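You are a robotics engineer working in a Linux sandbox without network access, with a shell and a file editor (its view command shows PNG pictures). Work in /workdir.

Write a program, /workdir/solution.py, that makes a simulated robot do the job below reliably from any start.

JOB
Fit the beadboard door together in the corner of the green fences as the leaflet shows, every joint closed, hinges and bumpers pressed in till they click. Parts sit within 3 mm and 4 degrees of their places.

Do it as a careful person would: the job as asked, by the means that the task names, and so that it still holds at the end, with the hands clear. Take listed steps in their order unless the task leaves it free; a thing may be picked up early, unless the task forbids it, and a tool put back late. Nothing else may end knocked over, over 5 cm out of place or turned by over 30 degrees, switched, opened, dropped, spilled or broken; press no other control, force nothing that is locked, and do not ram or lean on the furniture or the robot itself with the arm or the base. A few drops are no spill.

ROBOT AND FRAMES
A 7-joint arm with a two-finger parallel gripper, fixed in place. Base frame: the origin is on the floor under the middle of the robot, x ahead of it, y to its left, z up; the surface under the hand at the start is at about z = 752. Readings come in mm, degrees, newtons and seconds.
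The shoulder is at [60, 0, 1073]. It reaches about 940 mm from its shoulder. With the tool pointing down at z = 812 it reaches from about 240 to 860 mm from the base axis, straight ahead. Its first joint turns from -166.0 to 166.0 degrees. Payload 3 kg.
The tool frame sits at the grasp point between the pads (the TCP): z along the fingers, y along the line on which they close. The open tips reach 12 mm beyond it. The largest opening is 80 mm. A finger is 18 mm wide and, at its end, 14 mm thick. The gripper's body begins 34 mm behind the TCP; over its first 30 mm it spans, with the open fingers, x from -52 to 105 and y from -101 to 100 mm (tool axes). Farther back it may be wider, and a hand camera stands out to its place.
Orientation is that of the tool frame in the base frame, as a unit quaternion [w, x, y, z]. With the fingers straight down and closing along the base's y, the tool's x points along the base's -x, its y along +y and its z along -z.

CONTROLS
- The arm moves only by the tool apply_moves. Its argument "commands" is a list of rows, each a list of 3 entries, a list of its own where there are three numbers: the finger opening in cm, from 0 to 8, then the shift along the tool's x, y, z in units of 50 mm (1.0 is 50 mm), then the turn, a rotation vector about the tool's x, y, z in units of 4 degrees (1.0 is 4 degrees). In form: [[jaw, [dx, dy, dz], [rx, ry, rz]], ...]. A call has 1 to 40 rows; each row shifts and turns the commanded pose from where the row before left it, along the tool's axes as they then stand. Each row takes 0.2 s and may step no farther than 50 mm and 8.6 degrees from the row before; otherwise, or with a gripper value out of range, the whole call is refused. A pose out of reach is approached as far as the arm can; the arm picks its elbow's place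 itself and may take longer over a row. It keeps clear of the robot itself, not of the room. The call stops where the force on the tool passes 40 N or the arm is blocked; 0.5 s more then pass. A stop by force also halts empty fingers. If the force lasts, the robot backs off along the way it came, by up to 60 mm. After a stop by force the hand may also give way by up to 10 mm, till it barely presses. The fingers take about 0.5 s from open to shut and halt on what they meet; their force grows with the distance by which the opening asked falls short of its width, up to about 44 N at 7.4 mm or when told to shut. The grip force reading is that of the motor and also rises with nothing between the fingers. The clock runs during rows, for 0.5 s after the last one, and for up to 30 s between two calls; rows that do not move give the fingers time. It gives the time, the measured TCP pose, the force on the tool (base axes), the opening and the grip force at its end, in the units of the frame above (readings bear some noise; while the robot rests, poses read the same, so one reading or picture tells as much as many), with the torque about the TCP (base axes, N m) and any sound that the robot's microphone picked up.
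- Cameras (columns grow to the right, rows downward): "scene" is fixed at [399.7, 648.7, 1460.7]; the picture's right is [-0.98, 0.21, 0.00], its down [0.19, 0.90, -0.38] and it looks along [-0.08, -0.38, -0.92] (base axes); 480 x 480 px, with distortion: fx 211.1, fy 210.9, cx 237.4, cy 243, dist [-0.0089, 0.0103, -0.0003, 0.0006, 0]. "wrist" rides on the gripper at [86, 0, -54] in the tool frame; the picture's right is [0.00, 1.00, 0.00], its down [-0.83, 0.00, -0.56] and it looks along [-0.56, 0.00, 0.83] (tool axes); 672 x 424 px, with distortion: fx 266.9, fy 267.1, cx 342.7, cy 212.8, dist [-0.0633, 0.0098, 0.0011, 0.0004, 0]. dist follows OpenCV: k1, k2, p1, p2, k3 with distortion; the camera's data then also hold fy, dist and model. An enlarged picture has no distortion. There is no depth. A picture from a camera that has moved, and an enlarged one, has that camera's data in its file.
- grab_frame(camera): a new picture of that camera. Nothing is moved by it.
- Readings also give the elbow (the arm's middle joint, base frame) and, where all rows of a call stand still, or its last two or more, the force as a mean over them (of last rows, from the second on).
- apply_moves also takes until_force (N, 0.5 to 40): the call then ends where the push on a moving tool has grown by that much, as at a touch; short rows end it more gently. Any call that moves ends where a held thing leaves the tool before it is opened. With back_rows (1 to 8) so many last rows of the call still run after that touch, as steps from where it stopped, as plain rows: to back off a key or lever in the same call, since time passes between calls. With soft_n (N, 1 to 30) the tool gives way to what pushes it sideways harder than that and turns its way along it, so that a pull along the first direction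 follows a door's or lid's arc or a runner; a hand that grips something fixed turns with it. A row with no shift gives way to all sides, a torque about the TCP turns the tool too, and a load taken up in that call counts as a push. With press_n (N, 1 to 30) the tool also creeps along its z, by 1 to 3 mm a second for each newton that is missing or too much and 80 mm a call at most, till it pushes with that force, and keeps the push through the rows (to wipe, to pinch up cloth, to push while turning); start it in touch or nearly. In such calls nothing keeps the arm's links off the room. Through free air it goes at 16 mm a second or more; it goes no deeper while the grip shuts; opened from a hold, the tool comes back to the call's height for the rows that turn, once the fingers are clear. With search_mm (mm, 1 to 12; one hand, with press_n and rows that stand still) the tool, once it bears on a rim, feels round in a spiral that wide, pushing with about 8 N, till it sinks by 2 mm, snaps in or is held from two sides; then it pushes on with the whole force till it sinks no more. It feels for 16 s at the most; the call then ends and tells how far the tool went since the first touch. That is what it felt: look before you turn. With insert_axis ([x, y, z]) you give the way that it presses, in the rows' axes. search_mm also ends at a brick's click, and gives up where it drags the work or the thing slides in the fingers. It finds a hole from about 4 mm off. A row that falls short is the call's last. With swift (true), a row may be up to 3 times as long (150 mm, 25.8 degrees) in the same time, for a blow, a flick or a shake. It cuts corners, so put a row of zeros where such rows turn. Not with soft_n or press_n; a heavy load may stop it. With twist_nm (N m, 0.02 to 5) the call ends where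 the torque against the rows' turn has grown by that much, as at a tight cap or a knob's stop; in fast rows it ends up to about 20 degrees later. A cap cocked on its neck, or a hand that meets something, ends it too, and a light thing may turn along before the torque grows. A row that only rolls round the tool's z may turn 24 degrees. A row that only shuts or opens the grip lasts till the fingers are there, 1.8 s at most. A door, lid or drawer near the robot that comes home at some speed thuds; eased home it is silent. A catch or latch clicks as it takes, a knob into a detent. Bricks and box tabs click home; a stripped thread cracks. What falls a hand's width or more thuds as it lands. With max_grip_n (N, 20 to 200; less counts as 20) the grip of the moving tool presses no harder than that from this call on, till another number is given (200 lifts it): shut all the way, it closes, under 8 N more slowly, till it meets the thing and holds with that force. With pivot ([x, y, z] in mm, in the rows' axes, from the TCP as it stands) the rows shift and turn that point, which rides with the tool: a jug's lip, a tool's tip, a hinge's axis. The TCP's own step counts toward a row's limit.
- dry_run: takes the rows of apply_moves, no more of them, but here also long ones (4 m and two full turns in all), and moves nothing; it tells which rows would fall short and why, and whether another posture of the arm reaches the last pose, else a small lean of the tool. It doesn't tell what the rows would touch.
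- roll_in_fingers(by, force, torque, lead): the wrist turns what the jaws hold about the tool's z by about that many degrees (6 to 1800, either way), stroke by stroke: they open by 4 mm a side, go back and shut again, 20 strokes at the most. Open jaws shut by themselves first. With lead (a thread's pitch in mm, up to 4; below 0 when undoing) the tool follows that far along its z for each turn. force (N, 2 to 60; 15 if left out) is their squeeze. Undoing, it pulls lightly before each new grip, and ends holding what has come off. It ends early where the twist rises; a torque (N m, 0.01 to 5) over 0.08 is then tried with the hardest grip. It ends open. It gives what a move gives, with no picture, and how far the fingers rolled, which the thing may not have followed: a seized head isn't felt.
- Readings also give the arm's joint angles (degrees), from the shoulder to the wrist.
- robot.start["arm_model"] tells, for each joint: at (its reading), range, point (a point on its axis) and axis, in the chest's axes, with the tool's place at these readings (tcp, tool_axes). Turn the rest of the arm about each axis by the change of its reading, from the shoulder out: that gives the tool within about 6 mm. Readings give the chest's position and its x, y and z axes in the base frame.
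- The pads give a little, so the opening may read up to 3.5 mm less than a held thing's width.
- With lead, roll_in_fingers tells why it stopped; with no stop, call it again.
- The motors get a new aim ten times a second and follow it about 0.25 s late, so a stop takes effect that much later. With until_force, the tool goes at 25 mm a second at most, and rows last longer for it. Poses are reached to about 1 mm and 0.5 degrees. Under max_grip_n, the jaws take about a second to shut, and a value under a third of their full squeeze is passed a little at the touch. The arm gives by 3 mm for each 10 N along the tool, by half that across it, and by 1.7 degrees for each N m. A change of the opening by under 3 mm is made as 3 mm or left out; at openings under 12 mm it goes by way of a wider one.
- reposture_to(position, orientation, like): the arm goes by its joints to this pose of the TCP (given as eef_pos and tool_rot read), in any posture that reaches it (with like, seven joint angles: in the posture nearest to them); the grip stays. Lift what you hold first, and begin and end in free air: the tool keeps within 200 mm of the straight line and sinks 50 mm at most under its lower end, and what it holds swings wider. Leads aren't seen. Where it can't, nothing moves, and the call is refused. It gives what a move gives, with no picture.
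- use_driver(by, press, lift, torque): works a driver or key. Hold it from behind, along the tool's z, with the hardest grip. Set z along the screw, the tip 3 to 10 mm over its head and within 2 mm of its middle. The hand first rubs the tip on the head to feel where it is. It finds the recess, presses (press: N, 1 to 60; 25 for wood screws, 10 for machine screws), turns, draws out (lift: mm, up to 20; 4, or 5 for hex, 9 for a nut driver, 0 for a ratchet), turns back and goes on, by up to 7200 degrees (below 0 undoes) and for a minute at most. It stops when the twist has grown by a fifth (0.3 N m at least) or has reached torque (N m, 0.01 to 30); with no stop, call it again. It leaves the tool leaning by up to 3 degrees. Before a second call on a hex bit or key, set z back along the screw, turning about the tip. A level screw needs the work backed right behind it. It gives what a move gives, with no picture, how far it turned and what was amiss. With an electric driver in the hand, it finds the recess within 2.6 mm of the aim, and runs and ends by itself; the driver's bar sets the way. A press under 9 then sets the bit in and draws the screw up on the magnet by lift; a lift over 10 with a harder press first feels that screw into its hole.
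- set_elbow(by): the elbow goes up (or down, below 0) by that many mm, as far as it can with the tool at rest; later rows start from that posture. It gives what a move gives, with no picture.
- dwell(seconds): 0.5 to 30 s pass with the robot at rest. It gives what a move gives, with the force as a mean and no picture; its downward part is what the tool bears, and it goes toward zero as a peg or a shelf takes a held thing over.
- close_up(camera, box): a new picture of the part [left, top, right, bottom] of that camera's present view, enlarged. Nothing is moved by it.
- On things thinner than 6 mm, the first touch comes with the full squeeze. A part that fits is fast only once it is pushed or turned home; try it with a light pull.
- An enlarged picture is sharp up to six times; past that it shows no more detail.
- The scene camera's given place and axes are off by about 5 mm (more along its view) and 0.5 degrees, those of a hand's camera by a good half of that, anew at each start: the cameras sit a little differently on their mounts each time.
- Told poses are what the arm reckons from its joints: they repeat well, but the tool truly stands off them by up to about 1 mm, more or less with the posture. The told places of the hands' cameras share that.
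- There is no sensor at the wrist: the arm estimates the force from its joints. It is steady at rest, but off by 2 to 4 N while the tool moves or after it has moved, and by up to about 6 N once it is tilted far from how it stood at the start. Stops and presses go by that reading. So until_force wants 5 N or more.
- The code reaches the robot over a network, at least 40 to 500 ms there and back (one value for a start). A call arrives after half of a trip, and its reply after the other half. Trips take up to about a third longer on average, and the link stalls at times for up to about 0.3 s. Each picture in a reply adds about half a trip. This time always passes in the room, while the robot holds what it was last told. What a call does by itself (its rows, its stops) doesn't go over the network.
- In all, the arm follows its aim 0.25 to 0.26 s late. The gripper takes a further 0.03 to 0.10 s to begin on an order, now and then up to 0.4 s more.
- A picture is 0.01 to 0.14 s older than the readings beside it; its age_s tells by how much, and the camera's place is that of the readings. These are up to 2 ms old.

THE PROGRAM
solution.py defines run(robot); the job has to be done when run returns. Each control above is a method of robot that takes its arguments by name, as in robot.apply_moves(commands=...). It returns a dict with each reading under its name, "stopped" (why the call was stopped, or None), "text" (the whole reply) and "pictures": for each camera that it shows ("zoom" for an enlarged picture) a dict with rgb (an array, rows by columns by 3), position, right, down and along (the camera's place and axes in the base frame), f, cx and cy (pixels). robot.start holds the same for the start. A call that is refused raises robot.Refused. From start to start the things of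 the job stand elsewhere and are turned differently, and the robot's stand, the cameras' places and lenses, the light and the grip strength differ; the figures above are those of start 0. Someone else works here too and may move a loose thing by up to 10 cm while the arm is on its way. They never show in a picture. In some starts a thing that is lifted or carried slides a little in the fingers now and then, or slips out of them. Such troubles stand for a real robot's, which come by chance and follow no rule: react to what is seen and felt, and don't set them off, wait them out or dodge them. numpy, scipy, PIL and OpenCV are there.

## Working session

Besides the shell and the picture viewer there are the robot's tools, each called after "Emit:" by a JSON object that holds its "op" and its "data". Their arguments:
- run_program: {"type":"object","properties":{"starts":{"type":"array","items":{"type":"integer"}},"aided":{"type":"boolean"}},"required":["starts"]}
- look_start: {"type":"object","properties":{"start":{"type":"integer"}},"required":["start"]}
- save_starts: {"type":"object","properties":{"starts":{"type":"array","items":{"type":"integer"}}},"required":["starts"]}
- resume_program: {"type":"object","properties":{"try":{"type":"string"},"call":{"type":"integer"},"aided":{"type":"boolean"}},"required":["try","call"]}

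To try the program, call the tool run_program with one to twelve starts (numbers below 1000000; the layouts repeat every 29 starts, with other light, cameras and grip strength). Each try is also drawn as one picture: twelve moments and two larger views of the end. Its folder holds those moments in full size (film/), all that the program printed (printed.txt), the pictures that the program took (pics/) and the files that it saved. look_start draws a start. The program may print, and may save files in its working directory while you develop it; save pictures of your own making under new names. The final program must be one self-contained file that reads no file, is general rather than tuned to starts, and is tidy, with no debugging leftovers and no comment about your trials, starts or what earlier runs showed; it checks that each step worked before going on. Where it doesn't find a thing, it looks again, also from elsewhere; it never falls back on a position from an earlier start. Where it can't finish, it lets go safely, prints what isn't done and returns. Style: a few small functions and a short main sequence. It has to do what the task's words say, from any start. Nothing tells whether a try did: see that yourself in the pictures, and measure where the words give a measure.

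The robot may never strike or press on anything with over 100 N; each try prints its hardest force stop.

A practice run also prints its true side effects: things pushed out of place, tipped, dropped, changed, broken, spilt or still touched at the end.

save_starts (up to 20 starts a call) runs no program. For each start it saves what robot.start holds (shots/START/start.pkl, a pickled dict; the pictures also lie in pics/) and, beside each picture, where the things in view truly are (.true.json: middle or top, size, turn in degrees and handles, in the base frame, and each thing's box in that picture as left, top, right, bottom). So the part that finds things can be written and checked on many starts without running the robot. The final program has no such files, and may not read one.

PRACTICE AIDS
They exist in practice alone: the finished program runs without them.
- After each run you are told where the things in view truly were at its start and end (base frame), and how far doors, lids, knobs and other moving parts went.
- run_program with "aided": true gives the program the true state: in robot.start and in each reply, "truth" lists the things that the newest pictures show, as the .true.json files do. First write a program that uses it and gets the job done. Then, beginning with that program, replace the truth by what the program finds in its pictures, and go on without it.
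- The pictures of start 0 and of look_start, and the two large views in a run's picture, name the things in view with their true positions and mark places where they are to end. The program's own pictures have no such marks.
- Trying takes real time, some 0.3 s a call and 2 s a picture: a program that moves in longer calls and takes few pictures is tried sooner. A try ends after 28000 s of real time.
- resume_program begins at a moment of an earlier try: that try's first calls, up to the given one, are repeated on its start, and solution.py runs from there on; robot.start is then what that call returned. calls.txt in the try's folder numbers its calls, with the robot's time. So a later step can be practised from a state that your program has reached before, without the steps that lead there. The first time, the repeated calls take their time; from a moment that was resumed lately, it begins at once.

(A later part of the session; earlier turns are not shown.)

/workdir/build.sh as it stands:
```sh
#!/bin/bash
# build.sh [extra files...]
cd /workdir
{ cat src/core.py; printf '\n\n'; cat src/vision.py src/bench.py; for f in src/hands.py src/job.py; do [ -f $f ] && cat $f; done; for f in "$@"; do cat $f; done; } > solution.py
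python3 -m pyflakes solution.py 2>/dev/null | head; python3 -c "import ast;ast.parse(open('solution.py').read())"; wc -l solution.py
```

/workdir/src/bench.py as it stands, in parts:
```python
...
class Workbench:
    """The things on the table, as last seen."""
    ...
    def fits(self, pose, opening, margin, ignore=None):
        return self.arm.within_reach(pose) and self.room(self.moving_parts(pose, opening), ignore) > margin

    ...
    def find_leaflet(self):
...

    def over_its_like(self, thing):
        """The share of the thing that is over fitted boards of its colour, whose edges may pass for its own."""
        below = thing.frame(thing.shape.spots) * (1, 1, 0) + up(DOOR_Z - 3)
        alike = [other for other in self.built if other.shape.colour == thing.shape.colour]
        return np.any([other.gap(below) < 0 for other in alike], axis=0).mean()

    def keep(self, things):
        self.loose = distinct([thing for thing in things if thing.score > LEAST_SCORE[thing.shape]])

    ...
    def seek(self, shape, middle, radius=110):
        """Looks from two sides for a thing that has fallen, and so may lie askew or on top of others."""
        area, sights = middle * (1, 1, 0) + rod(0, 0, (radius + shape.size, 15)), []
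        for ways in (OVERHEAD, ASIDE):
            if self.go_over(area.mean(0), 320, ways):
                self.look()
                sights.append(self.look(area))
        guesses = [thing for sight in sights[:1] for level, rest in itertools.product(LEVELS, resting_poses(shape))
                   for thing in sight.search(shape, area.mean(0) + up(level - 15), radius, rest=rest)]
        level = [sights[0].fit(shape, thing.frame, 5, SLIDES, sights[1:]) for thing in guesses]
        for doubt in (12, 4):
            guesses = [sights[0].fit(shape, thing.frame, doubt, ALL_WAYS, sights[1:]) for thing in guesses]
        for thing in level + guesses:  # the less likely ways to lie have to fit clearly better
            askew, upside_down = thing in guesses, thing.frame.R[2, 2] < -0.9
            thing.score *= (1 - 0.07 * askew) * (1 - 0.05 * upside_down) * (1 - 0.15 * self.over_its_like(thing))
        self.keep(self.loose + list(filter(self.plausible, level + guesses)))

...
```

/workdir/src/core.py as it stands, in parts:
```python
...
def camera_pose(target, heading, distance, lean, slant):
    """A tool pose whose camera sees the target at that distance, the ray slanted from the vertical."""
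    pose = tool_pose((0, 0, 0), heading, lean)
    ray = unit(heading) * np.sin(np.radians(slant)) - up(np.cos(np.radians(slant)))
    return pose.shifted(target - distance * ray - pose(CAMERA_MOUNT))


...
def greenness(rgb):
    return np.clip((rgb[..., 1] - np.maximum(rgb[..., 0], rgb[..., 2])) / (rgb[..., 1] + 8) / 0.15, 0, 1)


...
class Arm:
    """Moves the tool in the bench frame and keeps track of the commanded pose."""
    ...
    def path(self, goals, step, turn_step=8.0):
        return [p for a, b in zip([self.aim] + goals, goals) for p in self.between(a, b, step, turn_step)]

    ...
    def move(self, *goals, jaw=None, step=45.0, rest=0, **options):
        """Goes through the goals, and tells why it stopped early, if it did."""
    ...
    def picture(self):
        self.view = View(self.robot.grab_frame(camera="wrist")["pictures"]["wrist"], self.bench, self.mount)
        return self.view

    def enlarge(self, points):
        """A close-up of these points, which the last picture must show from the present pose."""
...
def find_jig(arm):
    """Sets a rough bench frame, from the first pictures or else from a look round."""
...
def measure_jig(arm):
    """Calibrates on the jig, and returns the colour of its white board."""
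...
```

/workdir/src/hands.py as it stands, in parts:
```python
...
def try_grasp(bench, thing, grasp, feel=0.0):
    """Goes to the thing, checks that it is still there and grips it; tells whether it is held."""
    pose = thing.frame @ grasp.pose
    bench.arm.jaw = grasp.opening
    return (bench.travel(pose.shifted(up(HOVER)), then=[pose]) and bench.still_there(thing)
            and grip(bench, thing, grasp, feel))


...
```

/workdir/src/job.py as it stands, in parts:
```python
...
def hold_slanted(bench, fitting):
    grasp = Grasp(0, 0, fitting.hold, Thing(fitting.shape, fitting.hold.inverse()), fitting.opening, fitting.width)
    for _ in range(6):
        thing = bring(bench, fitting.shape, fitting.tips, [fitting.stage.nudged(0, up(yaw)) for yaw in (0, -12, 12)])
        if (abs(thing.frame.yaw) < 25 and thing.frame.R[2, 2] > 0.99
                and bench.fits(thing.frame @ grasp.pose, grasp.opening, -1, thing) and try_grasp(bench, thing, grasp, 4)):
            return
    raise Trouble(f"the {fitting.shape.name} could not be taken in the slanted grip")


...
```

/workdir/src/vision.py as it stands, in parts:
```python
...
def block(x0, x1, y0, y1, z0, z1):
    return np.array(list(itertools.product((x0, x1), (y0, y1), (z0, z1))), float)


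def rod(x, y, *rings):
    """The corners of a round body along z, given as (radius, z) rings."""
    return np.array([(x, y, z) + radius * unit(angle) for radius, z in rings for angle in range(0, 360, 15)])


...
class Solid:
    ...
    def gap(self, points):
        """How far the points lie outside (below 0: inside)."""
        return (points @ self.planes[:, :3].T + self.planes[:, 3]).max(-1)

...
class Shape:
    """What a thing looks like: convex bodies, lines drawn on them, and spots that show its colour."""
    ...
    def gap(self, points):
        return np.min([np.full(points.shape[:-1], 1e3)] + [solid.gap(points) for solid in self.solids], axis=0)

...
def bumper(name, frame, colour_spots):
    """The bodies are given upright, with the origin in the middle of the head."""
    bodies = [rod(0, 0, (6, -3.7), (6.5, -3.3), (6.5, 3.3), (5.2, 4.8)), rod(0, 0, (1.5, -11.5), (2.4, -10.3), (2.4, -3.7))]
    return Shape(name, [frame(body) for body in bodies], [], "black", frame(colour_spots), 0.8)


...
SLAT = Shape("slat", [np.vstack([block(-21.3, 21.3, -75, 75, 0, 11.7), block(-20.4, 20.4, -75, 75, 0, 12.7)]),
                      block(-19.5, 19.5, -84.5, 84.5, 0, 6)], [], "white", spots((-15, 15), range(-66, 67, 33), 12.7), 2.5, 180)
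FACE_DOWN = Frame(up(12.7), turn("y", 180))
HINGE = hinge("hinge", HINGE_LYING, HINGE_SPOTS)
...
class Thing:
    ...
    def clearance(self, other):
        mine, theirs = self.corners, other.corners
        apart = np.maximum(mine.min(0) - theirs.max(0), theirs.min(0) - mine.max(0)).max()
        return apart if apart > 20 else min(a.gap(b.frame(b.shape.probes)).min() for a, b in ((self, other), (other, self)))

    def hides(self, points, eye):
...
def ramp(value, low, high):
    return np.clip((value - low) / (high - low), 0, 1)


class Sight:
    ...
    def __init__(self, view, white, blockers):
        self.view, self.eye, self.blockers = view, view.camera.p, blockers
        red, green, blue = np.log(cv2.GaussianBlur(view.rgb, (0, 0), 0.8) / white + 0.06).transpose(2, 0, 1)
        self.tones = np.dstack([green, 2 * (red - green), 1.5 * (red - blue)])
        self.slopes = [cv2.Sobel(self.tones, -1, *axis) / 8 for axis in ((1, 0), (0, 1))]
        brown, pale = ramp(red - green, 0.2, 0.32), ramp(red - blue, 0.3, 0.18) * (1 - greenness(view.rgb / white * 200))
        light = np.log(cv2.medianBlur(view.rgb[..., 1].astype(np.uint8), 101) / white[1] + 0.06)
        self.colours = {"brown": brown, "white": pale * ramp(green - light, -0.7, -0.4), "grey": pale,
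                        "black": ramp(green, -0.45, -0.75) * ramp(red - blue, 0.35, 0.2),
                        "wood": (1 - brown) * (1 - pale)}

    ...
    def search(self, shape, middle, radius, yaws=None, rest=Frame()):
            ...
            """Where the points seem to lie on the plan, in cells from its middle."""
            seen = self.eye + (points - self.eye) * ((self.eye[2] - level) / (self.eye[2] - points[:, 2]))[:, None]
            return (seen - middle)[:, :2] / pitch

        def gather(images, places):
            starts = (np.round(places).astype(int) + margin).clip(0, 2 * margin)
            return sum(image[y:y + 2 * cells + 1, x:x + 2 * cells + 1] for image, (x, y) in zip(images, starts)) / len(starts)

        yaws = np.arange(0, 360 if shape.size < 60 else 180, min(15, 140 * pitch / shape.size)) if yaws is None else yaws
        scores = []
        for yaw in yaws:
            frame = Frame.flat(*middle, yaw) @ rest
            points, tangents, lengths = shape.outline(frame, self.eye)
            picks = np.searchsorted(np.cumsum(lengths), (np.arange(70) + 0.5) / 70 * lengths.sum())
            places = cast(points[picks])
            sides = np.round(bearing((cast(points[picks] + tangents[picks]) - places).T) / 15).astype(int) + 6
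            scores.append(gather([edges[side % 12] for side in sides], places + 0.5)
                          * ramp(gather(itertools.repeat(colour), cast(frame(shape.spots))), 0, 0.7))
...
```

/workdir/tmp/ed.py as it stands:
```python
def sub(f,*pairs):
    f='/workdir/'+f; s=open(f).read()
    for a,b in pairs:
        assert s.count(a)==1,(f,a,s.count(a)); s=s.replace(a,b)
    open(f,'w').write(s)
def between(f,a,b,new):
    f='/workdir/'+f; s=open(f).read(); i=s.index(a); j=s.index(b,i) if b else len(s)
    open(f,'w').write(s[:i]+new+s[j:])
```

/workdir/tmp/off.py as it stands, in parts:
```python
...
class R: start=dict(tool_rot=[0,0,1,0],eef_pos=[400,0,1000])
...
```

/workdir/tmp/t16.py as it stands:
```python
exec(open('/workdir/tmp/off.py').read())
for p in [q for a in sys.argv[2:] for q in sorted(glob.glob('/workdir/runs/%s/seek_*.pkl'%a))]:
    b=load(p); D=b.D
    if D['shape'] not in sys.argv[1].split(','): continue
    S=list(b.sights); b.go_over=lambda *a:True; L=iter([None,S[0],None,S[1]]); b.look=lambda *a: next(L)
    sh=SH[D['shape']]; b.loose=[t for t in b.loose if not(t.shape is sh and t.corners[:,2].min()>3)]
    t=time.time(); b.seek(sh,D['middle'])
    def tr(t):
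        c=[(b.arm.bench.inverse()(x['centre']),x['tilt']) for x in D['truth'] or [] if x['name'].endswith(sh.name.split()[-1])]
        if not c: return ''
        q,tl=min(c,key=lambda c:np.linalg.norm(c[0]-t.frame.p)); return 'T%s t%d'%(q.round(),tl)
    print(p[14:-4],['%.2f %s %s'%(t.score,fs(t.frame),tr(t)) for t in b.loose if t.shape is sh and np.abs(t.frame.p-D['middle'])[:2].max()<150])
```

```bash
cd /workdir; cat > tmp/e1.py <<'E'
import sys; sys.path.insert(0,'/workdir/tmp')
from ed import *
sub('src/job.py',
("""        if (abs(thing.frame.yaw) < 25 and thing.frame.R[2, 2] > 0.99
                and bench.fits(thing.frame @ grasp.pose, grasp.opening, -1, thing) and try_grasp(bench, thing, grasp, 4)):
            return
""","""        lies_well = abs(thing.frame.yaw) < 25 and thing.frame.R[2, 2] > 0.99
        has_room = bench.fits(thing.frame @ grasp.pose, grasp.opening, -1, thing)
        if lies_well and has_room and try_grasp(bench, thing, grasp, 4):
            return
"""))
sub('src/vision.py',
("""    bodies = [rod(0, 0, (6, -3.7), (6.5, -3.3), (6.5, 3.3), (5.2, 4.8)), rod(0, 0, (1.5, -11.5), (2.4, -10.3), (2.4, -3.7))]
    return Shape(name, [frame(body) for body in bodies], [], "black", frame(colour_spots), 0.8)
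""","""    head = rod(0, 0, (6, -3.7), (6.5, -3.3), (6.5, 3.3), (5.2, 4.8))
    stem = rod(0, 0, (1.5, -11.5), (2.4, -10.3), (2.4, -3.7))
    return Shape(name, [frame(head), frame(stem)], [], "black", frame(colour_spots), 0.8)
"""),
("""block(-19.5, 19.5, -84.5, 84.5, 0, 6)], [], "white", spots""","""block(-19.5, 19.5, -84.5, 84.5, 0, 6)], [],
             "white", spots"""),
("""        return apart if apart > 20 else min(a.gap(b.frame(b.shape.probes)).min() for a, b in ((self, other), (other, self)))
""","""        if apart > 20:
            return apart
        return min(a.gap(b.frame(b.shape.probes)).min() for a, b in ((self, other), (other, self)))
"""),
("""        brown, pale = ramp(red - green, 0.2, 0.32), ramp(red - blue, 0.3, 0.18) * (1 - greenness(view.rgb / white * 200))
""","""        brown = ramp(red - green, 0.2, 0.32)
        pale = ramp(red - blue, 0.3, 0.18) * (1 - greenness(view.rgb / white * 200))
"""),
("""            return sum(image[y:y + 2 * cells + 1, x:x + 2 * cells + 1] for image, (x, y) in zip(images, starts)) / len(starts)
""","""            span = 2 * cells + 1
            return sum(image[y:y + span, x:x + span] for image, (x, y) in zip(images, starts)) / len(starts)
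"""),
("""        yaws = np.arange(0, 360 if shape.size < 60 else 180, min(15, 140 * pitch / shape.size)) if yaws is None else yaws
""","""        if yaws is None:
            yaws = np.arange(0, 360 if shape.size < 60 else 180, min(15, 140 * pitch / shape.size))
"""))
E
python3 tmp/e1.py; awk 'length>120{print FILENAME": "FNR": "length}' src/*.py; timeout 550 python3 tmp/t16.py 'slat,rail,hinge stile,closing stile' '038*' | cut -c1-170
```

```text
038_start58/seek_257 ['0.99 (-369.7 -245.8 0.0 y1.1) T[-370. -245.    6.] t0']
038_start58/seek_278 ['0.74 (141.8 -165.7 31.0 y0.9) T[ 142. -165.   37.] t0']
038_start58/seek_327 ['0.95 (523.1 -243.5 0.0 y177.6) T[ 523. -243.    9.] t0']
038_start61/seek_131 ['0.88 (-27.6 -108.2 20.5 y-31.1 t20) T[ -31. -109.   29.] t19']
038_start61/seek_345 ['1.00 (373.8 -174.0 0.0 y-176.9) T[ 374. -174.    8.] t0']
038_start62/seek_124 ['0.97 (-74.9 -151.4 0.0 y-14.3) T[ -75. -151.    9.] t0']
038_start62/seek_332 ['1.00 (389.5 -148.1 0.0 y-179.5) T[ 390. -150.    9.] t0']
038_start63/seek_168 ['0.92 (-263.4 -189.5 12.0 y2.8) T[-263. -189.   19.] t0']
038_start63/seek_189 ['0.97 (-159.0 -178.4 0.0 y173.2) T[-158. -178.    6.] t0']
038_start63/seek_376 ['1.00 (287.2 -144.9 12.0 y-177.7) T[ 288. -145.   21.] t0']
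038_start65/seek_105 ['1.00 (-112.6 -94.8 0.0 y-3.0) T[-111.  -93.    9.] t0']
038_start65/seek_128 ['0.99 (-65.6 -114.7 0.0 y-4.5) T[ -64. -113.    9.] t0']
038_start65/seek_149 ['1.00 (-69.6 -133.9 0.0 y-4.4) T[ -68. -132.    9.] t0']
038_start66/seek_101 ['1.00 (-97.9 -102.8 0.0 y-0.1) T[ -98. -102.   10.] t0']
038_start66/seek_219 ['0.98 (-259.1 -78.9 0.0 y96.7) T[-258.  -78.    7.] t0']
038_start66/seek_241 ['0.99 (-118.0 -104.3 0.0 y62.3) T[-117. -103.    7.] t0']
038_start66/seek_297 ['0.90 (362.4 -175.1 20.3 y91.4 t6) T[ 363. -175.   26.] t5']
038_start66/seek_321 ['0.90 (240.0 -159.3 16.6 y32.2 t2) T[ 241. -159.   23.] t3']
038_start66/seek_372 ['1.00 (-124.1 107.1 0.0 y122.9) T[-123.  108.    7.] t0']
038_start66/seek_395 ['0.88 (244.9 -149.5 24.7 y-175.5 t180) T[ 245. -149.   19.] t180']
038_start66/seek_408 ['0.89 (244.7 -149.6 24.7 y-175.6 t180) T[ 245. -149.   19.] t180']
038_start66/seek_446 ['0.93 (233.2 -260.6 24.7 y-90.2 t180) T[ 235. -260.   19.] t180']
038_start70/seek_198 ['0.95 (603.3 -60.6 0.0 y54.8) T[603. -60.   6.] t0']
038_start70/seek_224 ['0.96 (595.0 -63.2 0.0 y53.9) T[594. -63.   6.] t0']
038_start70/seek_310 ['0.97 (-189.1 -82.9 19.0 y128.4) T[-190.  -83.   25.] t0']
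038_start70/seek_394 ['1.00 (376.9 -143.6 0.0 y-176.7) T[ 377. -144.    9.] t0']
038_start74/seek_196 ['0.99 (-202.3 -212.2 0.0 y155.2) T[-203. -212.    6.] t0']
038_start74/seek_281 ['0.81 (157.0 -121.7 31.0 y31.6) T[ 157. -121.   37.] t0']
038_start74/seek_302 ['0.84 (192.8 -134.0 29.2 y15.7 t11) T[ 193. -134.   34.] t18']
038_start74/seek_323 ['0.85 (197.7 -135.3 26.9 y23.0 t9) T[ 199. -135.   33.] t16']
038_start74/seek_380 ['0.98 (208.9 -249.1 12.0 y103.7) T[ 210. -249.   21.] t0']
```

```bash
cd /workdir; python3 - <<'E'
import sys; sys.path.insert(0,'/workdir/tmp')
from ed import *
between('src/bench.py',"    def over_its_like","    def keep",'''    def over_the_frame(self, thing):
        """The share of a brown thing that is over the fitted stiles and rails, whose edges may pass for its own."""
        below = thing.frame(thing.shape.spots) * (1, 1, 0) + up(DOOR_Z - 3)
        alike = [other for other in self.built if other.shape.colour == thing.shape.colour == "brown"]
        return np.any([other.gap(below) < 0 for other in alike], axis=0).mean()

''')
sub('src/bench.py',("self.over_its_like(thing)","self.over_the_frame(thing)"))
E
ls -S pics tmp/*.png tmp/*.jpg 2>/dev/null | grep -i -E "leaf|zoom" | head; ls pics | head; ls tmp | head -80 | tr '\n' ' '
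```

```text
base.py cal0.npy cal0.py d2.py dat.py dbg.py dev.py e1.py ed.py exp.py far.py fk.py hm.py jig0.py jigs0.json lay.py lg.sh log.txt m1.jpg m1.png m2.png m3.png main_survey.py main_x.py meas.py mont.py o1.txt o2.txt odd.sh off.py ov.py r.py src_v1 t1.py t10.py t11.py t12.py t13.py t14.py t15.py t16.py t2.py t20.pkl t20.py t21.py t22.py t3.py t4.py t5.py t6.py t7.py t8.py t9.py x1.py zs.py 
```

```bash
cd /workdir; cat > tmp/r.py <<'E'
def run(robot):
    arm=Arm(robot); find_jig(arm); b=Workbench(arm,measure_jig(arm)); b.find_leaflet()
    f=b.fixed[1].frame; c=f((0,68,138))
    arm.move(camera_pose(c,f.yaw+90,330,-25,58),rest=2); v=arm.picture()
    for k,(x0,x1) in enumerate(((-215,0),(0,215))):
        z=arm.enlarge(f([(x0,0,0),(x1,0,0),(x0,135,277),(x1,135,277)]))
    z=arm.enlarge(f([(-215,0,0),(215,0,0),(-215,135,277),(215,135,277)]))
    cv2.imwrite('leaf.png',z.rgb.astype(np.uint8)[:,:,::-1])
E
./build.sh tmp/r.py
```

```text
1451 solution.py
```

Emit:
{"op": "run_program", "data": {"starts": [2,11,24], "aided": true}}

```text
start 2: the program ran to its end; ended at 62 s after 33 calls; force stops 0; side effects: none; picture: runs/039_start2/film.png
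truly, at the start (base frame, mm): hinge stile middle [335.0, 459.0, 749.0], turned -48.0 degrees; closing stile middle [665.0, 127.0, 749.0], turned -48.0 degrees; door rail middle [192.0, 449.0, 749.0], turned -50.0 degrees; door rail middle [670.0, -7.0, 749.0], turned 139.0 degrees; beadboard slat middle [146.0, 531.0, 746.0], turned -43.0 degrees; beadboard slat middle [712.0, -78.0, 746.0], turned -44.0 degrees; beadboard slat middle [335.0, 672.0, 746.0], turned -43.0 degrees; beadboard slat middle [88.0, 635.0, 746.0], turned -50.0 degrees; press-in hinge middle [854.0, -124.0, 758.0], turned -45.0 degrees; press-in hinge middle [910.0, 15.0, 758.0], turned -154.0 degrees; door bumper middle [799.0, -157.0, 746.0], turned -171.0 degrees; door bumper middle [779.0, 323.0, 746.0], turned 177.0 degrees; bumper holder middle [741.0, -147.0, 748.0], turned 45.0 degrees
truly, at the end (base frame, mm): hinge stile middle [335.0, 459.0, 749.0], turned -48.0 degrees; closing stile middle [665.0, 127.0, 749.0], turned -48.0 degrees; door rail middle [192.0, 449.0, 749.0], turned -50.0 degrees; door rail middle [670.0, -7.0, 749.0], turned 139.0 degrees; beadboard slat middle [146.0, 531.0, 746.0], turned -43.0 degrees; beadboard slat middle [712.0, -78.0, 746.0], turned -44.0 degrees; beadboard slat middle [335.0, 672.0, 746.0], turned -43.0 degrees; beadboard slat middle [88.0, 635.0, 746.0], turned -50.0 degrees; press-in hinge middle [854.0, -124.0, 758.0], turned -45.0 degrees; press-in hinge middle [910.0, 15.0, 758.0], turned -154.0 degrees; door bumper middle [779.0, 323.0, 746.0], turned 177.0 degrees; door leaflet middle [682.0, 595.0, 873.0], turned -53.0 degrees

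start 11: the program ran to its end; ended at 51 s after 32 calls; force stops 0; side effects: none; picture: runs/039_start11/film.png
truly, at the start (base frame, mm): hinge stile middle [536.0, 289.0, 749.0], turned -87.0 degrees; closing stile middle [799.0, -118.0, 749.0], turned 7.0 degrees; door rail middle [519.0, 372.0, 749.0], turned -90.0 degrees; door rail middle [505.0, -281.0, 749.0], turned 88.0 degrees; beadboard slat middle [556.0, 471.0, 746.0], turned 95.0 degrees; beadboard slat middle [524.0, -356.0, 746.0], turned -96.0 degrees; beadboard slat middle [812.0, 267.0, 746.0], turned 175.0 degrees; beadboard slat middle [429.0, 527.0, 746.0], turned 2.0 degrees; press-in hinge middle [459.0, -512.0, 758.0], turned -20.0 degrees; press-in hinge middle [631.0, -176.0, 758.0], turned -134.0 degrees; door bumper middle [748.0, -336.0, 746.0], turned -59.0 degrees; door bumper middle [678.0, -252.0, 746.0], turned 169.0 degrees
truly, at the end (base frame, mm): hinge stile middle [536.0, 289.0, 749.0], turned -87.0 degrees; closing stile middle [799.0, -118.0, 749.0], turned 7.0 degrees; door rail middle [519.0, 372.0, 749.0], turned -90.0 degrees; door rail middle [505.0, -281.0, 749.0], turned 88.0 degrees; beadboard slat middle [556.0, 471.0, 746.0], turned 95.0 degrees; beadboard slat middle [524.0, -356.0, 746.0], turned -96.0 degrees; beadboard slat middle [812.0, 267.0, 746.0], turned 175.0 degrees; beadboard slat middle [429.0, 527.0, 746.0], turned 2.0 degrees; press-in hinge middle [459.0, -512.0, 758.0], turned -20.0 degrees; press-in hinge middle [631.0, -176.0, 758.0], turned -134.0 degrees; door leaflet middle [969.0, -1.0, 873.0], turned -86.0 degrees

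start 24: the program ran to its end; ended at 49 s after 33 calls; force stops 0; side effects: none; picture: runs/039_start24/film.png
truly, at the start (base frame, mm): hinge stile middle [333.0, 447.0, 749.0], turned -45.0 degrees; closing stile middle [666.0, 112.0, 749.0], turned 131.0 degrees; door rail middle [249.0, 485.0, 749.0], turned -35.0 degrees; door rail middle [709.0, 33.0, 749.0], turned 137.0 degrees; beadboard slat middle [156.0, 529.0, 746.0], turned -51.0 degrees; beadboard slat middle [764.0, -29.0, 746.0], turned -48.0 degrees; beadboard slat middle [435.0, 665.0, 746.0], turned -162.0 degrees; beadboard slat middle [152.0, 683.0, 746.0], turned 116.0 degrees; press-in hinge middle [824.0, 250.0, 758.0], turned 35.0 degrees; press-in hinge middle [918.0, 144.0, 758.0], turned 21.0 degrees; door bumper middle [656.0, -81.0, 746.0], turned 64.0 degrees; door bumper middle [914.0, -137.0, 746.0], turned 68.0 degrees
truly, at the end (base frame, mm): hinge stile middle [333.0, 447.0, 749.0], turned -45.0 degrees; closing stile middle [666.0, 112.0, 749.0], turned 131.0 degrees; door rail middle [249.0, 485.0, 749.0], turned -35.0 degrees; door rail middle [709.0, 33.0, 749.0], turned 137.0 degrees; beadboard slat middle [156.0, 529.0, 746.0], turned -51.0 degrees; beadboard slat middle [764.0, -29.0, 746.0], turned -48.0 degrees; beadboard slat middle [435.0, 665.0, 746.0], turned -162.0 degrees; beadboard slat middle [152.0, 683.0, 746.0], turned 116.0 degrees; press-in hinge middle [824.0, 250.0, 758.0], turned 35.0 degrees; press-in hinge middle [918.0, 144.0, 758.0], turned 21.0 degrees; door leaflet middle [822.0, 551.0, 873.0], turned -38.0 degrees
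```

```bash
cd /workdir; ./build.sh; python3 -c "
import cv2,numpy as np,glob
I=[cv2.resize(cv2.imread(f),(672,424)) for f in sorted(glob.glob('runs/039*/leaf.png'))]
cv2.imwrite('tmp/m1.png',np.vstack([np.hstack(I[:2]),np.hstack([I[2],I[2]*0])]))"
```

```text
1443 solution.py
```

View /workdir/tmp/m1.png

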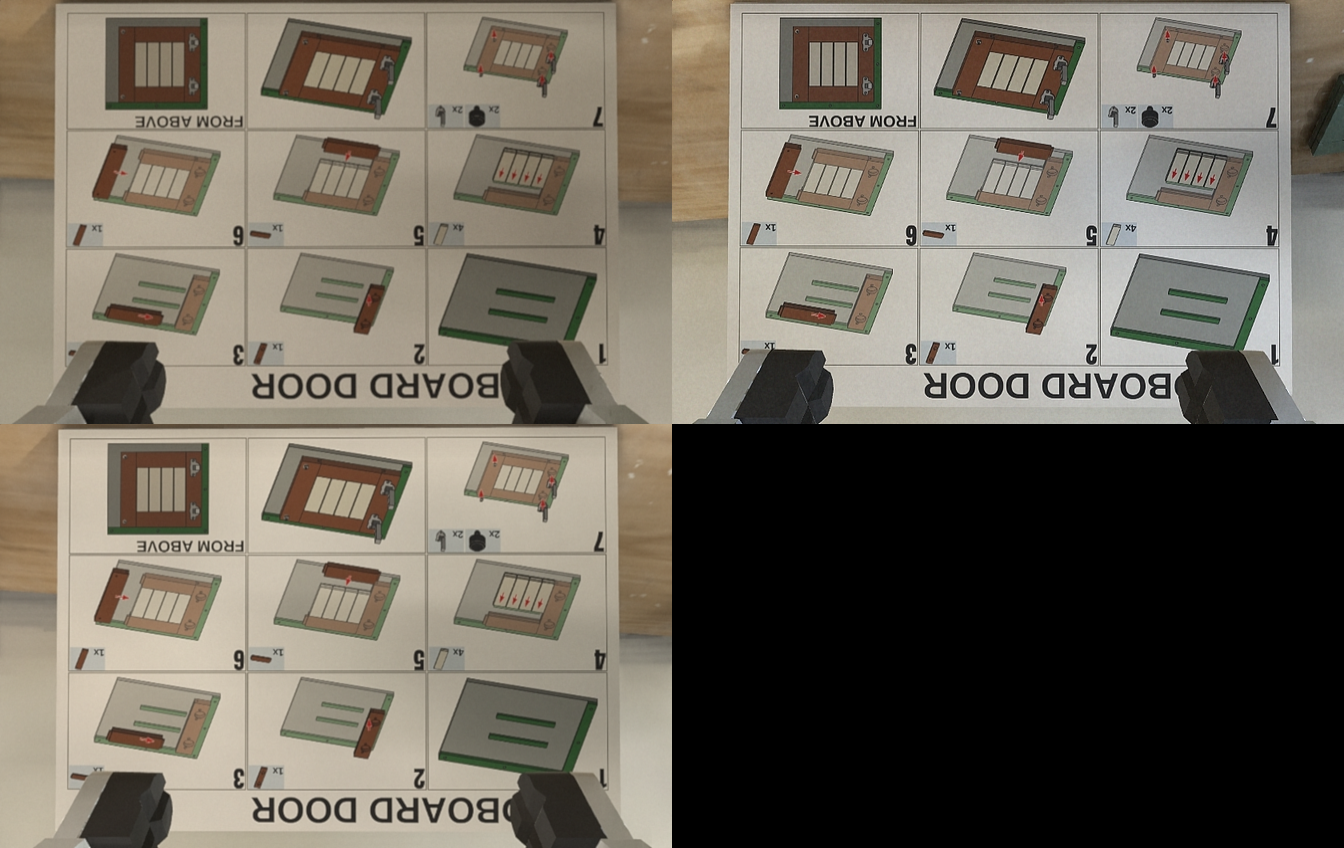

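```bash
cd /workdir; python3 - <<'E'
s=open('src/core.py').read()
if not s.startswith('"""'):
    s='''"""Fits the beadboard door together in the corner of the green fences.

The hand camera is calibrated on the fences' screws, and the parts are found by fitting their outlines to its pictures.
The boards are laid down and pushed home in the leaflet's order; then the hinges and bumpers are pressed in.
"""
'''+s
    open('src/core.py','w').write(s)
E
./build.sh; awk 'length>120' solution.py | wc -l; grep -n -i -E "truth|open\(|pickle|debug|print\(" solution.py; cp solution.py tmp/final_v1.py; rm -rf runs/034* runs/039*
```

```text
1448 solution.py
0
1445:        print("The door is fitted together.")
1448:        print(f"Stopped: {trouble}. Not done: {', '.join(step[0] for step in steps)}.")
```

Emit:
{"op": "run_program", "data": {"starts": [100,203,306,409,512,615,718,821,924,1027]}}

```text
start 100: the program ran to its end; ended at 878 s after 581 calls; force stops 0; side effects: none; picture: runs/040_start100/film.png
truly, at the start (base frame, mm): hinge stile middle [288.0, 485.0, 749.0], turned -43.0 degrees; closing stile middle [599.0, 134.0, 749.0], turned 138.0 degrees; door rail middle [167.0, 480.0, 749.0], turned -40.0 degrees; door rail middle [633.0, 4.0, 749.0], turned 161.0 degrees; beadboard slat middle [101.0, 565.0, 746.0], turned -32.0 degrees; beadboard slat middle [736.0, 335.0, 746.0], turned -130.0 degrees; beadboard slat middle [187.0, 778.0, 746.0], turned -151.0 degrees; beadboard slat middle [-17.0, 615.0, 746.0], turned 117.0 degrees; press-in hinge middle [768.0, -150.0, 758.0], turned 112.0 degrees; press-in hinge middle [832.0, 51.0, 758.0], turned -132.0 degrees; door bumper middle [748.0, -29.0, 746.0], turned 105.0 degrees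; door bumper middle [630.0, -135.0, 746.0], turned -51.0 degrees; bumper holder middle [706.0, -112.0, 748.0], turned 45.0 degrees
truly, at the end (base frame, mm): hinge stile middle [362.0, 395.0, 761.0], turned -45.0 degrees; closing stile middle [521.0, 235.0, 761.0], turned 135.0 degrees; door rail middle [369.0, 243.0, 761.0], turned 45.0 degrees; door rail middle [515.0, 388.0, 761.0], turned -135.0 degrees; beadboard slat middle [396.0, 361.0, 765.0], turned -45.0 degrees; beadboard slat middle [426.0, 331.0, 765.0], turned 135.0 degrees; beadboard slat middle [457.0, 301.0, 765.0], turned 135.0 degrees; beadboard slat middle [487.0, 270.0, 765.0], turned -45.0 degrees; press-in hinge middle [412.0, 451.0, 801.0], turned -45.0 degrees; press-in hinge middle [306.0, 345.0, 801.0], turned -45.0 degrees; door bumper middle [451.0, 148.0, 771.0], turned -29.0 degrees; door bumper middle [609.0, 306.0, 771.0], turned -150.0 degrees; door leaflet middle [747.0, 588.0, 873.0], turned -42.0 degrees
The door is fitted together.

start 203: the program ran to its end; ended at 1071 s after 584 calls; force stops 0; side effects: none; picture: runs/040_start203/film.png
truly, at the start (base frame, mm): hinge stile middle [287.0, 387.0, 749.0], turned -45.0 degrees; closing stile middle [625.0, 96.0, 749.0], turned 138.0 degrees; door rail middle [196.0, 455.0, 749.0], turned -44.0 degrees; door rail middle [659.0, -7.0, 749.0], turned 131.0 degrees; beadboard slat middle [175.0, 625.0, 746.0], turned -148.0 degrees; beadboard slat middle [725.0, -65.0, 746.0], turned -40.0 degrees; beadboard slat middle [333.0, 691.0, 746.0], turned 140.0 degrees; beadboard slat middle [-6.0, 600.0, 746.0], turned -44.0 degrees; press-in hinge middle [826.0, -149.0, 758.0], turned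 -141.0 degrees; press-in hinge middle [837.0, 89.0, 758.0], turned -154.0 degrees; door bumper middle [897.0, 18.0, 746.0], turned 2.0 degrees; door bumper middle [795.0, -215.0, 746.0], turned 113.0 degrees; bumper holder middle [741.0, -147.0, 748.0], turned 45.0 degrees
truly, at the end (base frame, mm): hinge stile middle [397.0, 359.0, 761.0], turned -45.0 degrees; closing stile middle [557.0, 200.0, 761.0], turned 135.0 degrees; door rail middle [550.0, 352.0, 761.0], turned -135.0 degrees; door rail middle [405.0, 207.0, 761.0], turned 45.0 degrees; beadboard slat middle [462.0, 295.0, 765.0], turned 135.0 degrees; beadboard slat middle [492.0, 265.0, 765.0], turned -45.0 degrees; beadboard slat middle [432.0, 325.0, 765.0], turned 135.0 degrees; beadboard slat middle [523.0, 234.0, 765.0], turned -45.0 degrees; press-in hinge middle [447.0, 416.0, 801.0], turned -45.0 degrees; press-in hinge middle [341.0, 310.0, 801.0], turned -46.0 degrees; door bumper middle [644.0, 270.0, 771.0], turned -154.0 degrees; door bumper middle [486.0, 112.0, 771.0], turned -33.0 degrees; door leaflet middle [690.0, 556.0, 873.0], turned -56.0 degrees
The door is fitted together.

start 306: the program ran to its end; ended at 1112 s after 647 calls; force stops 0; side effects: none; picture: runs/040_start306/film.png
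truly, at the start (base frame, mm): hinge stile middle [231.0, 576.0, 749.0], turned -46.0 degrees; closing stile middle [636.0, 300.0, 749.0], turned -45.0 degrees; door rail middle [129.0, 585.0, 749.0], turned -46.0 degrees; door rail middle [585.0, 132.0, 749.0], turned 133.0 degrees; beadboard slat middle [63.0, 636.0, 746.0], turned -47.0 degrees; beadboard slat middle [632.0, 63.0, 746.0], turned -41.0 degrees; beadboard slat middle [281.0, 812.0, 746.0], turned -75.0 degrees; beadboard slat middle [114.0, 783.0, 746.0], turned 49.0 degrees; press-in hinge middle [830.0, 49.0, 758.0], turned 52.0 degrees; press-in hinge middle [716.0, 224.0, 758.0], turned 162.0 degrees; door bumper middle [863.0, 188.0, 746.0], turned -88.0 degrees; door bumper middle [825.0, 140.0, 746.0], turned 76.0 degrees; bumper holder middle [670.0, -6.0, 748.0], turned 45.0 degrees
truly, at the end (base frame, mm): hinge stile middle [326.0, 500.0, 761.0], turned -45.0 degrees; closing stile middle [486.0, 341.0, 761.0], turned 135.0 degrees; door rail middle [479.0, 494.0, 761.0], turned -135.0 degrees; door rail middle [334.0, 349.0, 761.0], turned 45.0 degrees; beadboard slat middle [361.0, 467.0, 765.0], turned 135.0 degrees; beadboard slat middle [421.0, 407.0, 765.0], turned -45.0 degrees; beadboard slat middle [452.0, 376.0, 765.0], turned 135.0 degrees; beadboard slat middle [391.0, 437.0, 765.0], turned -45.0 degrees; press-in hinge middle [376.0, 556.0, 801.0], turned -45.0 degrees; press-in hinge middle [270.0, 450.0, 801.0], turned -45.0 degrees; door bumper middle [574.0, 412.0, 771.0], turned 124.0 degrees; door bumper middle [415.0, 254.0, 771.0], turned -27.0 degrees; door leaflet middle [602.0, 702.0, 873.0], turned -47.0 degrees
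The door is fitted together.

start 409: the program ran to its end; ended at 859 s after 564 calls; force stops 0; side effects: none; picture: runs/040_start409/film.png
truly, at the start (base frame, mm): hinge stile middle [266.0, 522.0, 749.0], turned -42.0 degrees; closing stile middle [578.0, 188.0, 749.0], turned 138.0 degrees; door rail middle [174.0, 561.0, 749.0], turned -38.0 degrees; door rail middle [611.0, 92.0, 749.0], turned 131.0 degrees; beadboard slat middle [127.0, 627.0, 746.0], turned -47.0 degrees; beadboard slat middle [809.0, -48.0, 746.0], turned 127.0 degrees; beadboard slat middle [300.0, 729.0, 746.0], turned -133.0 degrees; beadboard slat middle [69.0, 714.0, 746.0], turned 117.0 degrees; press-in hinge middle [784.0, 237.0, 758.0], turned 82.0 degrees; press-in hinge middle [778.0, 91.0, 758.0], turned 120.0 degrees; door bumper middle [672.0, 56.0, 746.0], turned -89.0 degrees; door bumper middle [632.0, -18.0, 746.0], turned -135.0 degrees
truly, at the end (base frame, mm): hinge stile middle [362.0, 466.0, 761.0], turned -45.0 degrees; closing stile middle [521.0, 306.0, 761.0], turned 135.0 degrees; door rail middle [369.0, 313.0, 761.0], turned 45.0 degrees; door rail middle [514.0, 459.0, 761.0], turned -135.0 degrees; beadboard slat middle [396.0, 432.0, 765.0], turned 135.0 degrees; beadboard slat middle [456.0, 371.0, 765.0], turned -45.0 degrees; beadboard slat middle [487.0, 341.0, 765.0], turned 135.0 degrees; beadboard slat middle [426.0, 402.0, 765.0], turned -45.0 degrees; press-in hinge middle [412.0, 522.0, 801.0], turned -45.0 degrees; press-in hinge middle [306.0, 416.0, 801.0], turned -45.0 degrees; door bumper middle [451.0, 218.0, 771.0], turned 91.0 degrees; door bumper middle [609.0, 377.0, 771.0], turned -120.0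 degrees; door leaflet middle [697.0, 569.0, 873.0], turned -48.0 degrees
The door is fitted together.

start 512: the program ran to its end; ended at 908 s after 568 calls; force stops 0; side effects: none; picture: runs/040_start512/film.png
truly, at the start (base frame, mm): hinge stile middle [269.0, 387.0, 749.0], turned 142.0 degrees; closing stile middle [637.0, 92.0, 749.0], turned 134.0 degrees; door rail middle [220.0, 464.0, 749.0], turned -43.0 degrees; door rail middle [711.0, 38.0, 749.0], turned 141.0 degrees; beadboard slat middle [138.0, 560.0, 746.0], turned -71.0 degrees; beadboard slat middle [733.0, -57.0, 746.0], turned -48.0 degrees; beadboard slat middle [501.0, 627.0, 746.0], turned -135.0 degrees; beadboard slat middle [104.0, 695.0, 746.0], turned -34.0 degrees; press-in hinge middle [850.0, -60.0, 758.0], turned -157.0 degrees; press-in hinge middle [806.0, 256.0, 758.0], turned -48.0 degrees
truly, at the end (base frame, mm): hinge stile middle [397.0, 359.0, 761.0], turned -45.0 degrees; closing stile middle [557.0, 200.0, 761.0], turned 135.0 degrees; door rail middle [405.0, 207.0, 761.0], turned 45.0 degrees; door rail middle [550.0, 353.0, 761.0], turned -135.0 degrees; beadboard slat middle [492.0, 265.0, 765.0], turned 135.0 degrees; beadboard slat middle [462.0, 295.0, 765.0], turned 135.0 degrees; beadboard slat middle [432.0, 326.0, 765.0], turned 135.0 degrees; beadboard slat middle [523.0, 235.0, 765.0], turned -45.0 degrees; press-in hinge middle [340.0, 309.0, 801.0], turned -45.0 degrees; press-in hinge middle [446.0, 415.0, 801.0], turned -45.0 degrees; door bumper middle [486.0, 112.0, 771.0], turned -28.0 degrees; door bumper middle [644.0, 271.0, 771.0], turned -151.0 degrees; door leaflet middle [824.0, 494.0, 873.0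], turned -36.0 degrees
The door is fitted together.

start 615: the program ran to its end; ended at 1010 s after 608 calls; force stops 0; side effects: none; picture: runs/040_start615/film.png
truly, at the start (base frame, mm): hinge stile middle [202.0, 595.0, 749.0], turned -38.0 degrees; closing stile middle [660.0, 350.0, 749.0], turned -43.0 degrees; door rail middle [440.0, 621.0, 749.0], turned -139.0 degrees; door rail middle [483.0, 156.0, 749.0], turned 127.0 degrees; beadboard slat middle [35.0, 610.0, 746.0], turned 141.0 degrees; beadboard slat middle [586.0, 60.0, 746.0], turned -65.0 degrees; beadboard slat middle [153.0, 825.0, 746.0], turned -79.0 degrees; beadboard slat middle [-58.0, 709.0, 746.0], turned 122.0 degrees; press-in hinge middle [745.0, -20.0, 758.0], turned -85.0 degrees; press-in hinge middle [818.0, 167.0, 758.0], turned 143.0 degrees; door leaflet middle [573.0, 721.0, 873.0], turned -43.0 degrees
truly, at the end (base frame, mm): hinge stile middle [291.0, 465.0, 761.0], turned -45.0 degrees; closing stile middle [451.0, 306.0, 761.0], turned 135.0 degrees; door rail middle [299.0, 313.0, 761.0], turned 45.0 degrees; door rail middle [444.0, 459.0, 761.0], turned -135.0 degrees; beadboard slat middle [356.0, 401.0, 765.0], turned 135.0 degrees; beadboard slat middle [386.0, 371.0, 765.0], turned 135.0 degrees; beadboard slat middle [417.0, 340.0, 765.0], turned 135.0 degrees; beadboard slat middle [326.0, 432.0, 765.0], turned -45.0 degrees; press-in hinge middle [235.0, 416.0, 801.0], turned -45.0 degrees; press-in hinge middle [341.0, 522.0, 801.0], turned -45.0 degrees; door bumper middle [539.0, 377.0, 771.0], turned -120.0 degrees; door bumper middle [380.0, 218.0, 771.0], turned -30.0 degrees; door leaflet middle [573.0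, 721.0, 873.0], turned -43.0 degrees
The door is fitted together.

start 718: the program ran to its end; ended at 899 s after 580 calls; force stops 0; side effects: none; picture: runs/040_start718/film.png
truly, at the start (base frame, mm): hinge stile middle [554.0, 282.0, 749.0], turned -95.0 degrees; closing stile middle [503.0, -189.0, 749.0], turned 92.0 degrees; door rail middle [550.0, 370.0, 749.0], turned -92.0 degrees; door rail middle [522.0, -283.0, 749.0], turned 83.0 degrees; beadboard slat middle [506.0, 454.0, 746.0], turned -97.0 degrees; beadboard slat middle [465.0, -358.0, 746.0], turned -90.0 degrees; beadboard slat middle [508.0, 583.0, 746.0], turned -146.0 degrees; beadboard slat middle [810.0, 409.0, 746.0], turned 11.0 degrees; press-in hinge middle [568.0, -449.0, 758.0], turned -40.0 degrees; press-in hinge middle [721.0, -250.0, 758.0], turned 49.0 degrees
truly, at the end (base frame, mm): hinge stile middle [535.0, 173.0, 761.0], turned -90.0 degrees; closing stile middle [535.0, -53.0, 761.0], turned 90.0 degrees; door rail middle [638.0, 60.0, 761.0], turned 180.0 degrees; door rail middle [433.0, 60.0, 761.0], turned 0.0 degrees; beadboard slat middle [535.0, 82.0, 765.0], turned 90.0 degrees; beadboard slat middle [535.0, 40.0, 765.0], turned -90.0 degrees; beadboard slat middle [535.0, 125.0, 765.0], turned 90.0 degrees; beadboard slat middle [535.0, -4.0, 765.0], turned -90.0 degrees; press-in hinge middle [539.0, -123.0, 768.0], turned -90.0 degrees; press-in hinge middle [610.0, 178.0, 801.0], turned -90.0 degrees; door leaflet middle [869.0, 51.0, 873.0], turned -85.0 degrees
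Stopped: the hinge could not be picked up. Not done: hinge 2, bumper 1, bumper 2, closing the joints.

start 821: the program ran to its end; ended at 1314 s after 738 calls; force stops 0; side effects: none; picture: runs/040_start821/film.png
truly, at the start (base frame, mm): hinge stile middle [320.0, 464.0, 749.0], turned -46.0 degrees; closing stile middle [681.0, 137.0, 749.0], turned 139.0 degrees; door rail middle [245.0, 497.0, 749.0], turned -43.0 degrees; door rail middle [702.0, 25.0, 749.0], turned 126.0 degrees; beadboard slat middle [162.0, 536.0, 746.0], turned -49.0 degrees; beadboard slat middle [759.0, -30.0, 746.0], turned -45.0 degrees; beadboard slat middle [567.0, 559.0, 746.0], turned -141.0 degrees; beadboard slat middle [211.0, 706.0, 746.0], turned -32.0 degrees; press-in hinge middle [863.0, -26.0, 758.0], turned 45.0 degrees; press-in hinge middle [887.0, 195.0, 758.0], turned 35.0 degrees; door bumper middle [540.0, 42.0, 746.0], turned -62.0 degrees; door bumper middle [834.0, 141.0, 746.0], turned -70.0 degrees
truly, at the end (base frame, mm): hinge stile middle [433.0, 395.0, 761.0], turned -45.0 degrees; closing stile middle [592.0, 235.0, 761.0], turned 135.0 degrees; door rail middle [585.0, 388.0, 761.0], turned -135.0 degrees; door rail middle [440.0, 243.0, 761.0], turned 45.0 degrees; beadboard slat middle [497.0, 331.0, 765.0], turned 135.0 degrees; beadboard slat middle [527.0, 301.0, 765.0], turned -45.0 degrees; beadboard slat middle [558.0, 270.0, 765.0], turned 135.0 degrees; beadboard slat middle [467.0, 361.0, 765.0], turned -45.0 degrees; press-in hinge middle [482.0, 451.0, 801.0], turned -45.0 degrees; press-in hinge middle [376.0, 345.0, 801.0], turned -45.0 degrees; door bumper middle [522.0, 147.0, 771.0], turned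 -60.0 degrees; door bumper middle [596.0, 232.0, 777.0], turned 44.0 degrees; door leaflet middle [812.0, 541.0, 873.0], turned -40.0 degrees; bumper holder middle [776.0, -111.0, 748.0], turned 45.0 degrees
Stopped: the bumper does not click into its hole. Not done: bumper 2, closing the joints.

start 924: the program ran to its end; ended at 982 s after 596 calls; force stops 0; side effects: none; picture: runs/040_start924/film.png
truly, at the start (base frame, mm): hinge stile middle [375.0, 614.0, 749.0], turned -53.0 degrees; closing stile middle [600.0, 186.0, 749.0], turned 136.0 degrees; door rail middle [215.0, 598.0, 749.0], turned -49.0 degrees; door rail middle [628.0, 97.0, 749.0], turned 138.0 degrees; beadboard slat middle [165.0, 687.0, 746.0], turned -30.0 degrees; beadboard slat middle [835.0, 249.0, 746.0], turned -112.0 degrees; beadboard slat middle [347.0, 822.0, 746.0], turned 35.0 degrees; beadboard slat middle [98.0, 786.0, 746.0], turned -32.0 degrees; press-in hinge middle [751.0, 88.0, 758.0], turned -15.0 degrees; press-in hinge middle [729.0, 365.0, 758.0], turned 105.0 degrees; door bumper middle [820.0, -32.0, 746.0], turned -38.0 degrees; door bumper middle [784.0, -56.0, 746.0], turned 99.0 degrees; bumper holder middle [706.0, -41.0, 748.0], turned 45.0 degrees
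truly, at the end (base frame, mm): hinge stile middle [362.0, 466.0, 761.0], turned -45.0 degrees; closing stile middle [521.0, 306.0, 761.0], turned 135.0 degrees; door rail middle [515.0, 459.0, 761.0], turned -135.0 degrees; door rail middle [369.0, 313.0, 761.0], turned 45.0 degrees; beadboard slat middle [396.0, 431.0, 765.0], turned -45.0 degrees; beadboard slat middle [457.0, 371.0, 765.0], turned 135.0 degrees; beadboard slat middle [487.0, 341.0, 765.0], turned -45.0 degrees; beadboard slat middle [427.0, 401.0, 765.0], turned -45.0 degrees; press-in hinge middle [412.0, 522.0, 801.0], turned -45.0 degrees; press-in hinge middle [306.0, 416.0, 801.0], turned -45.0 degrees; door bumper middle [609.0, 377.0, 771.0], turned -151.0 degrees; door bumper middle [451.0, 218.0, 771.0], turned -34.0 degrees; door leaflet middle [775.0, 558.0, 873.0], turned -47.0 degrees
The door is fitted together.

start 1027: the program ran to its end; ended at 1201 s after 738 calls; force stops 1, the hardest at 46 N; side effects: none; picture: runs/040_start1027/film.png
truly, at the start (base frame, mm): hinge stile middle [207.0, 530.0, 749.0], turned -48.0 degrees; closing stile middle [529.0, 208.0, 749.0], turned 138.0 degrees; door rail middle [108.0, 620.0, 749.0], turned -46.0 degrees; door rail middle [765.0, 362.0, 749.0], turned 33.0 degrees; beadboard slat middle [14.0, 632.0, 746.0], turned 129.0 degrees; beadboard slat middle [810.0, 76.0, 746.0], turned -158.0 degrees; beadboard slat middle [365.0, 687.0, 746.0], turned 44.0 degrees; beadboard slat middle [62.0, 794.0, 746.0], turned 132.0 degrees; press-in hinge middle [592.0, 39.0, 758.0], turned -79.0 degrees; press-in hinge middle [682.0, 224.0, 758.0], turned -126.0 degrees; door bumper middle [679.0, 81.0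, 746.0], turned 59.0 degrees; door bumper middle [659.0, 123.0, 746.0], turned 165.0 degrees; door leaflet middle [568.0, 738.0, 873.0], turned -50.0 degrees
truly, at the end (base frame, mm): hinge stile middle [290.0, 465.0, 761.0], turned -45.0 degrees; closing stile middle [551.0, 189.0, 749.0], turned 133.0 degrees; door rail middle [108.0, 620.0, 749.0], turned -46.0 degrees; door rail middle [491.0, 209.0, 756.0], turned 133.0 degrees; beadboard slat middle [419.0, 330.0, 773.0], turned -74.0 degrees; beadboard slat middle [380.0, 336.0, 763.0], turned 60.0 degrees; beadboard slat middle [411.0, 372.0, 770.0], turned -74.0 degrees; beadboard slat middle [293.0, 268.0, 758.0], turned -128.0 degrees; press-in hinge middle [592.0, 39.0, 758.0], turned -79.0 degrees; press-in hinge middle [682.0, 224.0, 758.0], turned -126.0 degrees; bumper holder middle [635.0, -41.0, 748.0], turned 45.0 degrees
Stopped: the slat 4 does not go home. Not done: slat 4, second rail, closing stile, hinge 1, hinge 2, bumper 1, bumper 2, closing the joints.
```

```bash
cd /workdir; python3 - <<'E'
import cv2,numpy as np
I=[cv2.imread('runs/040_start%d/film.png'%s)[600:,640:] for s in (718,821,1027)]
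cv2.imwrite('tmp/m1.png',np.vstack([np.hstack(I[:2]),np.hstack([I[2],I[2]*0])]))
E
./build.sh tmp/dbg.py
```

```text
1617 solution.py
```

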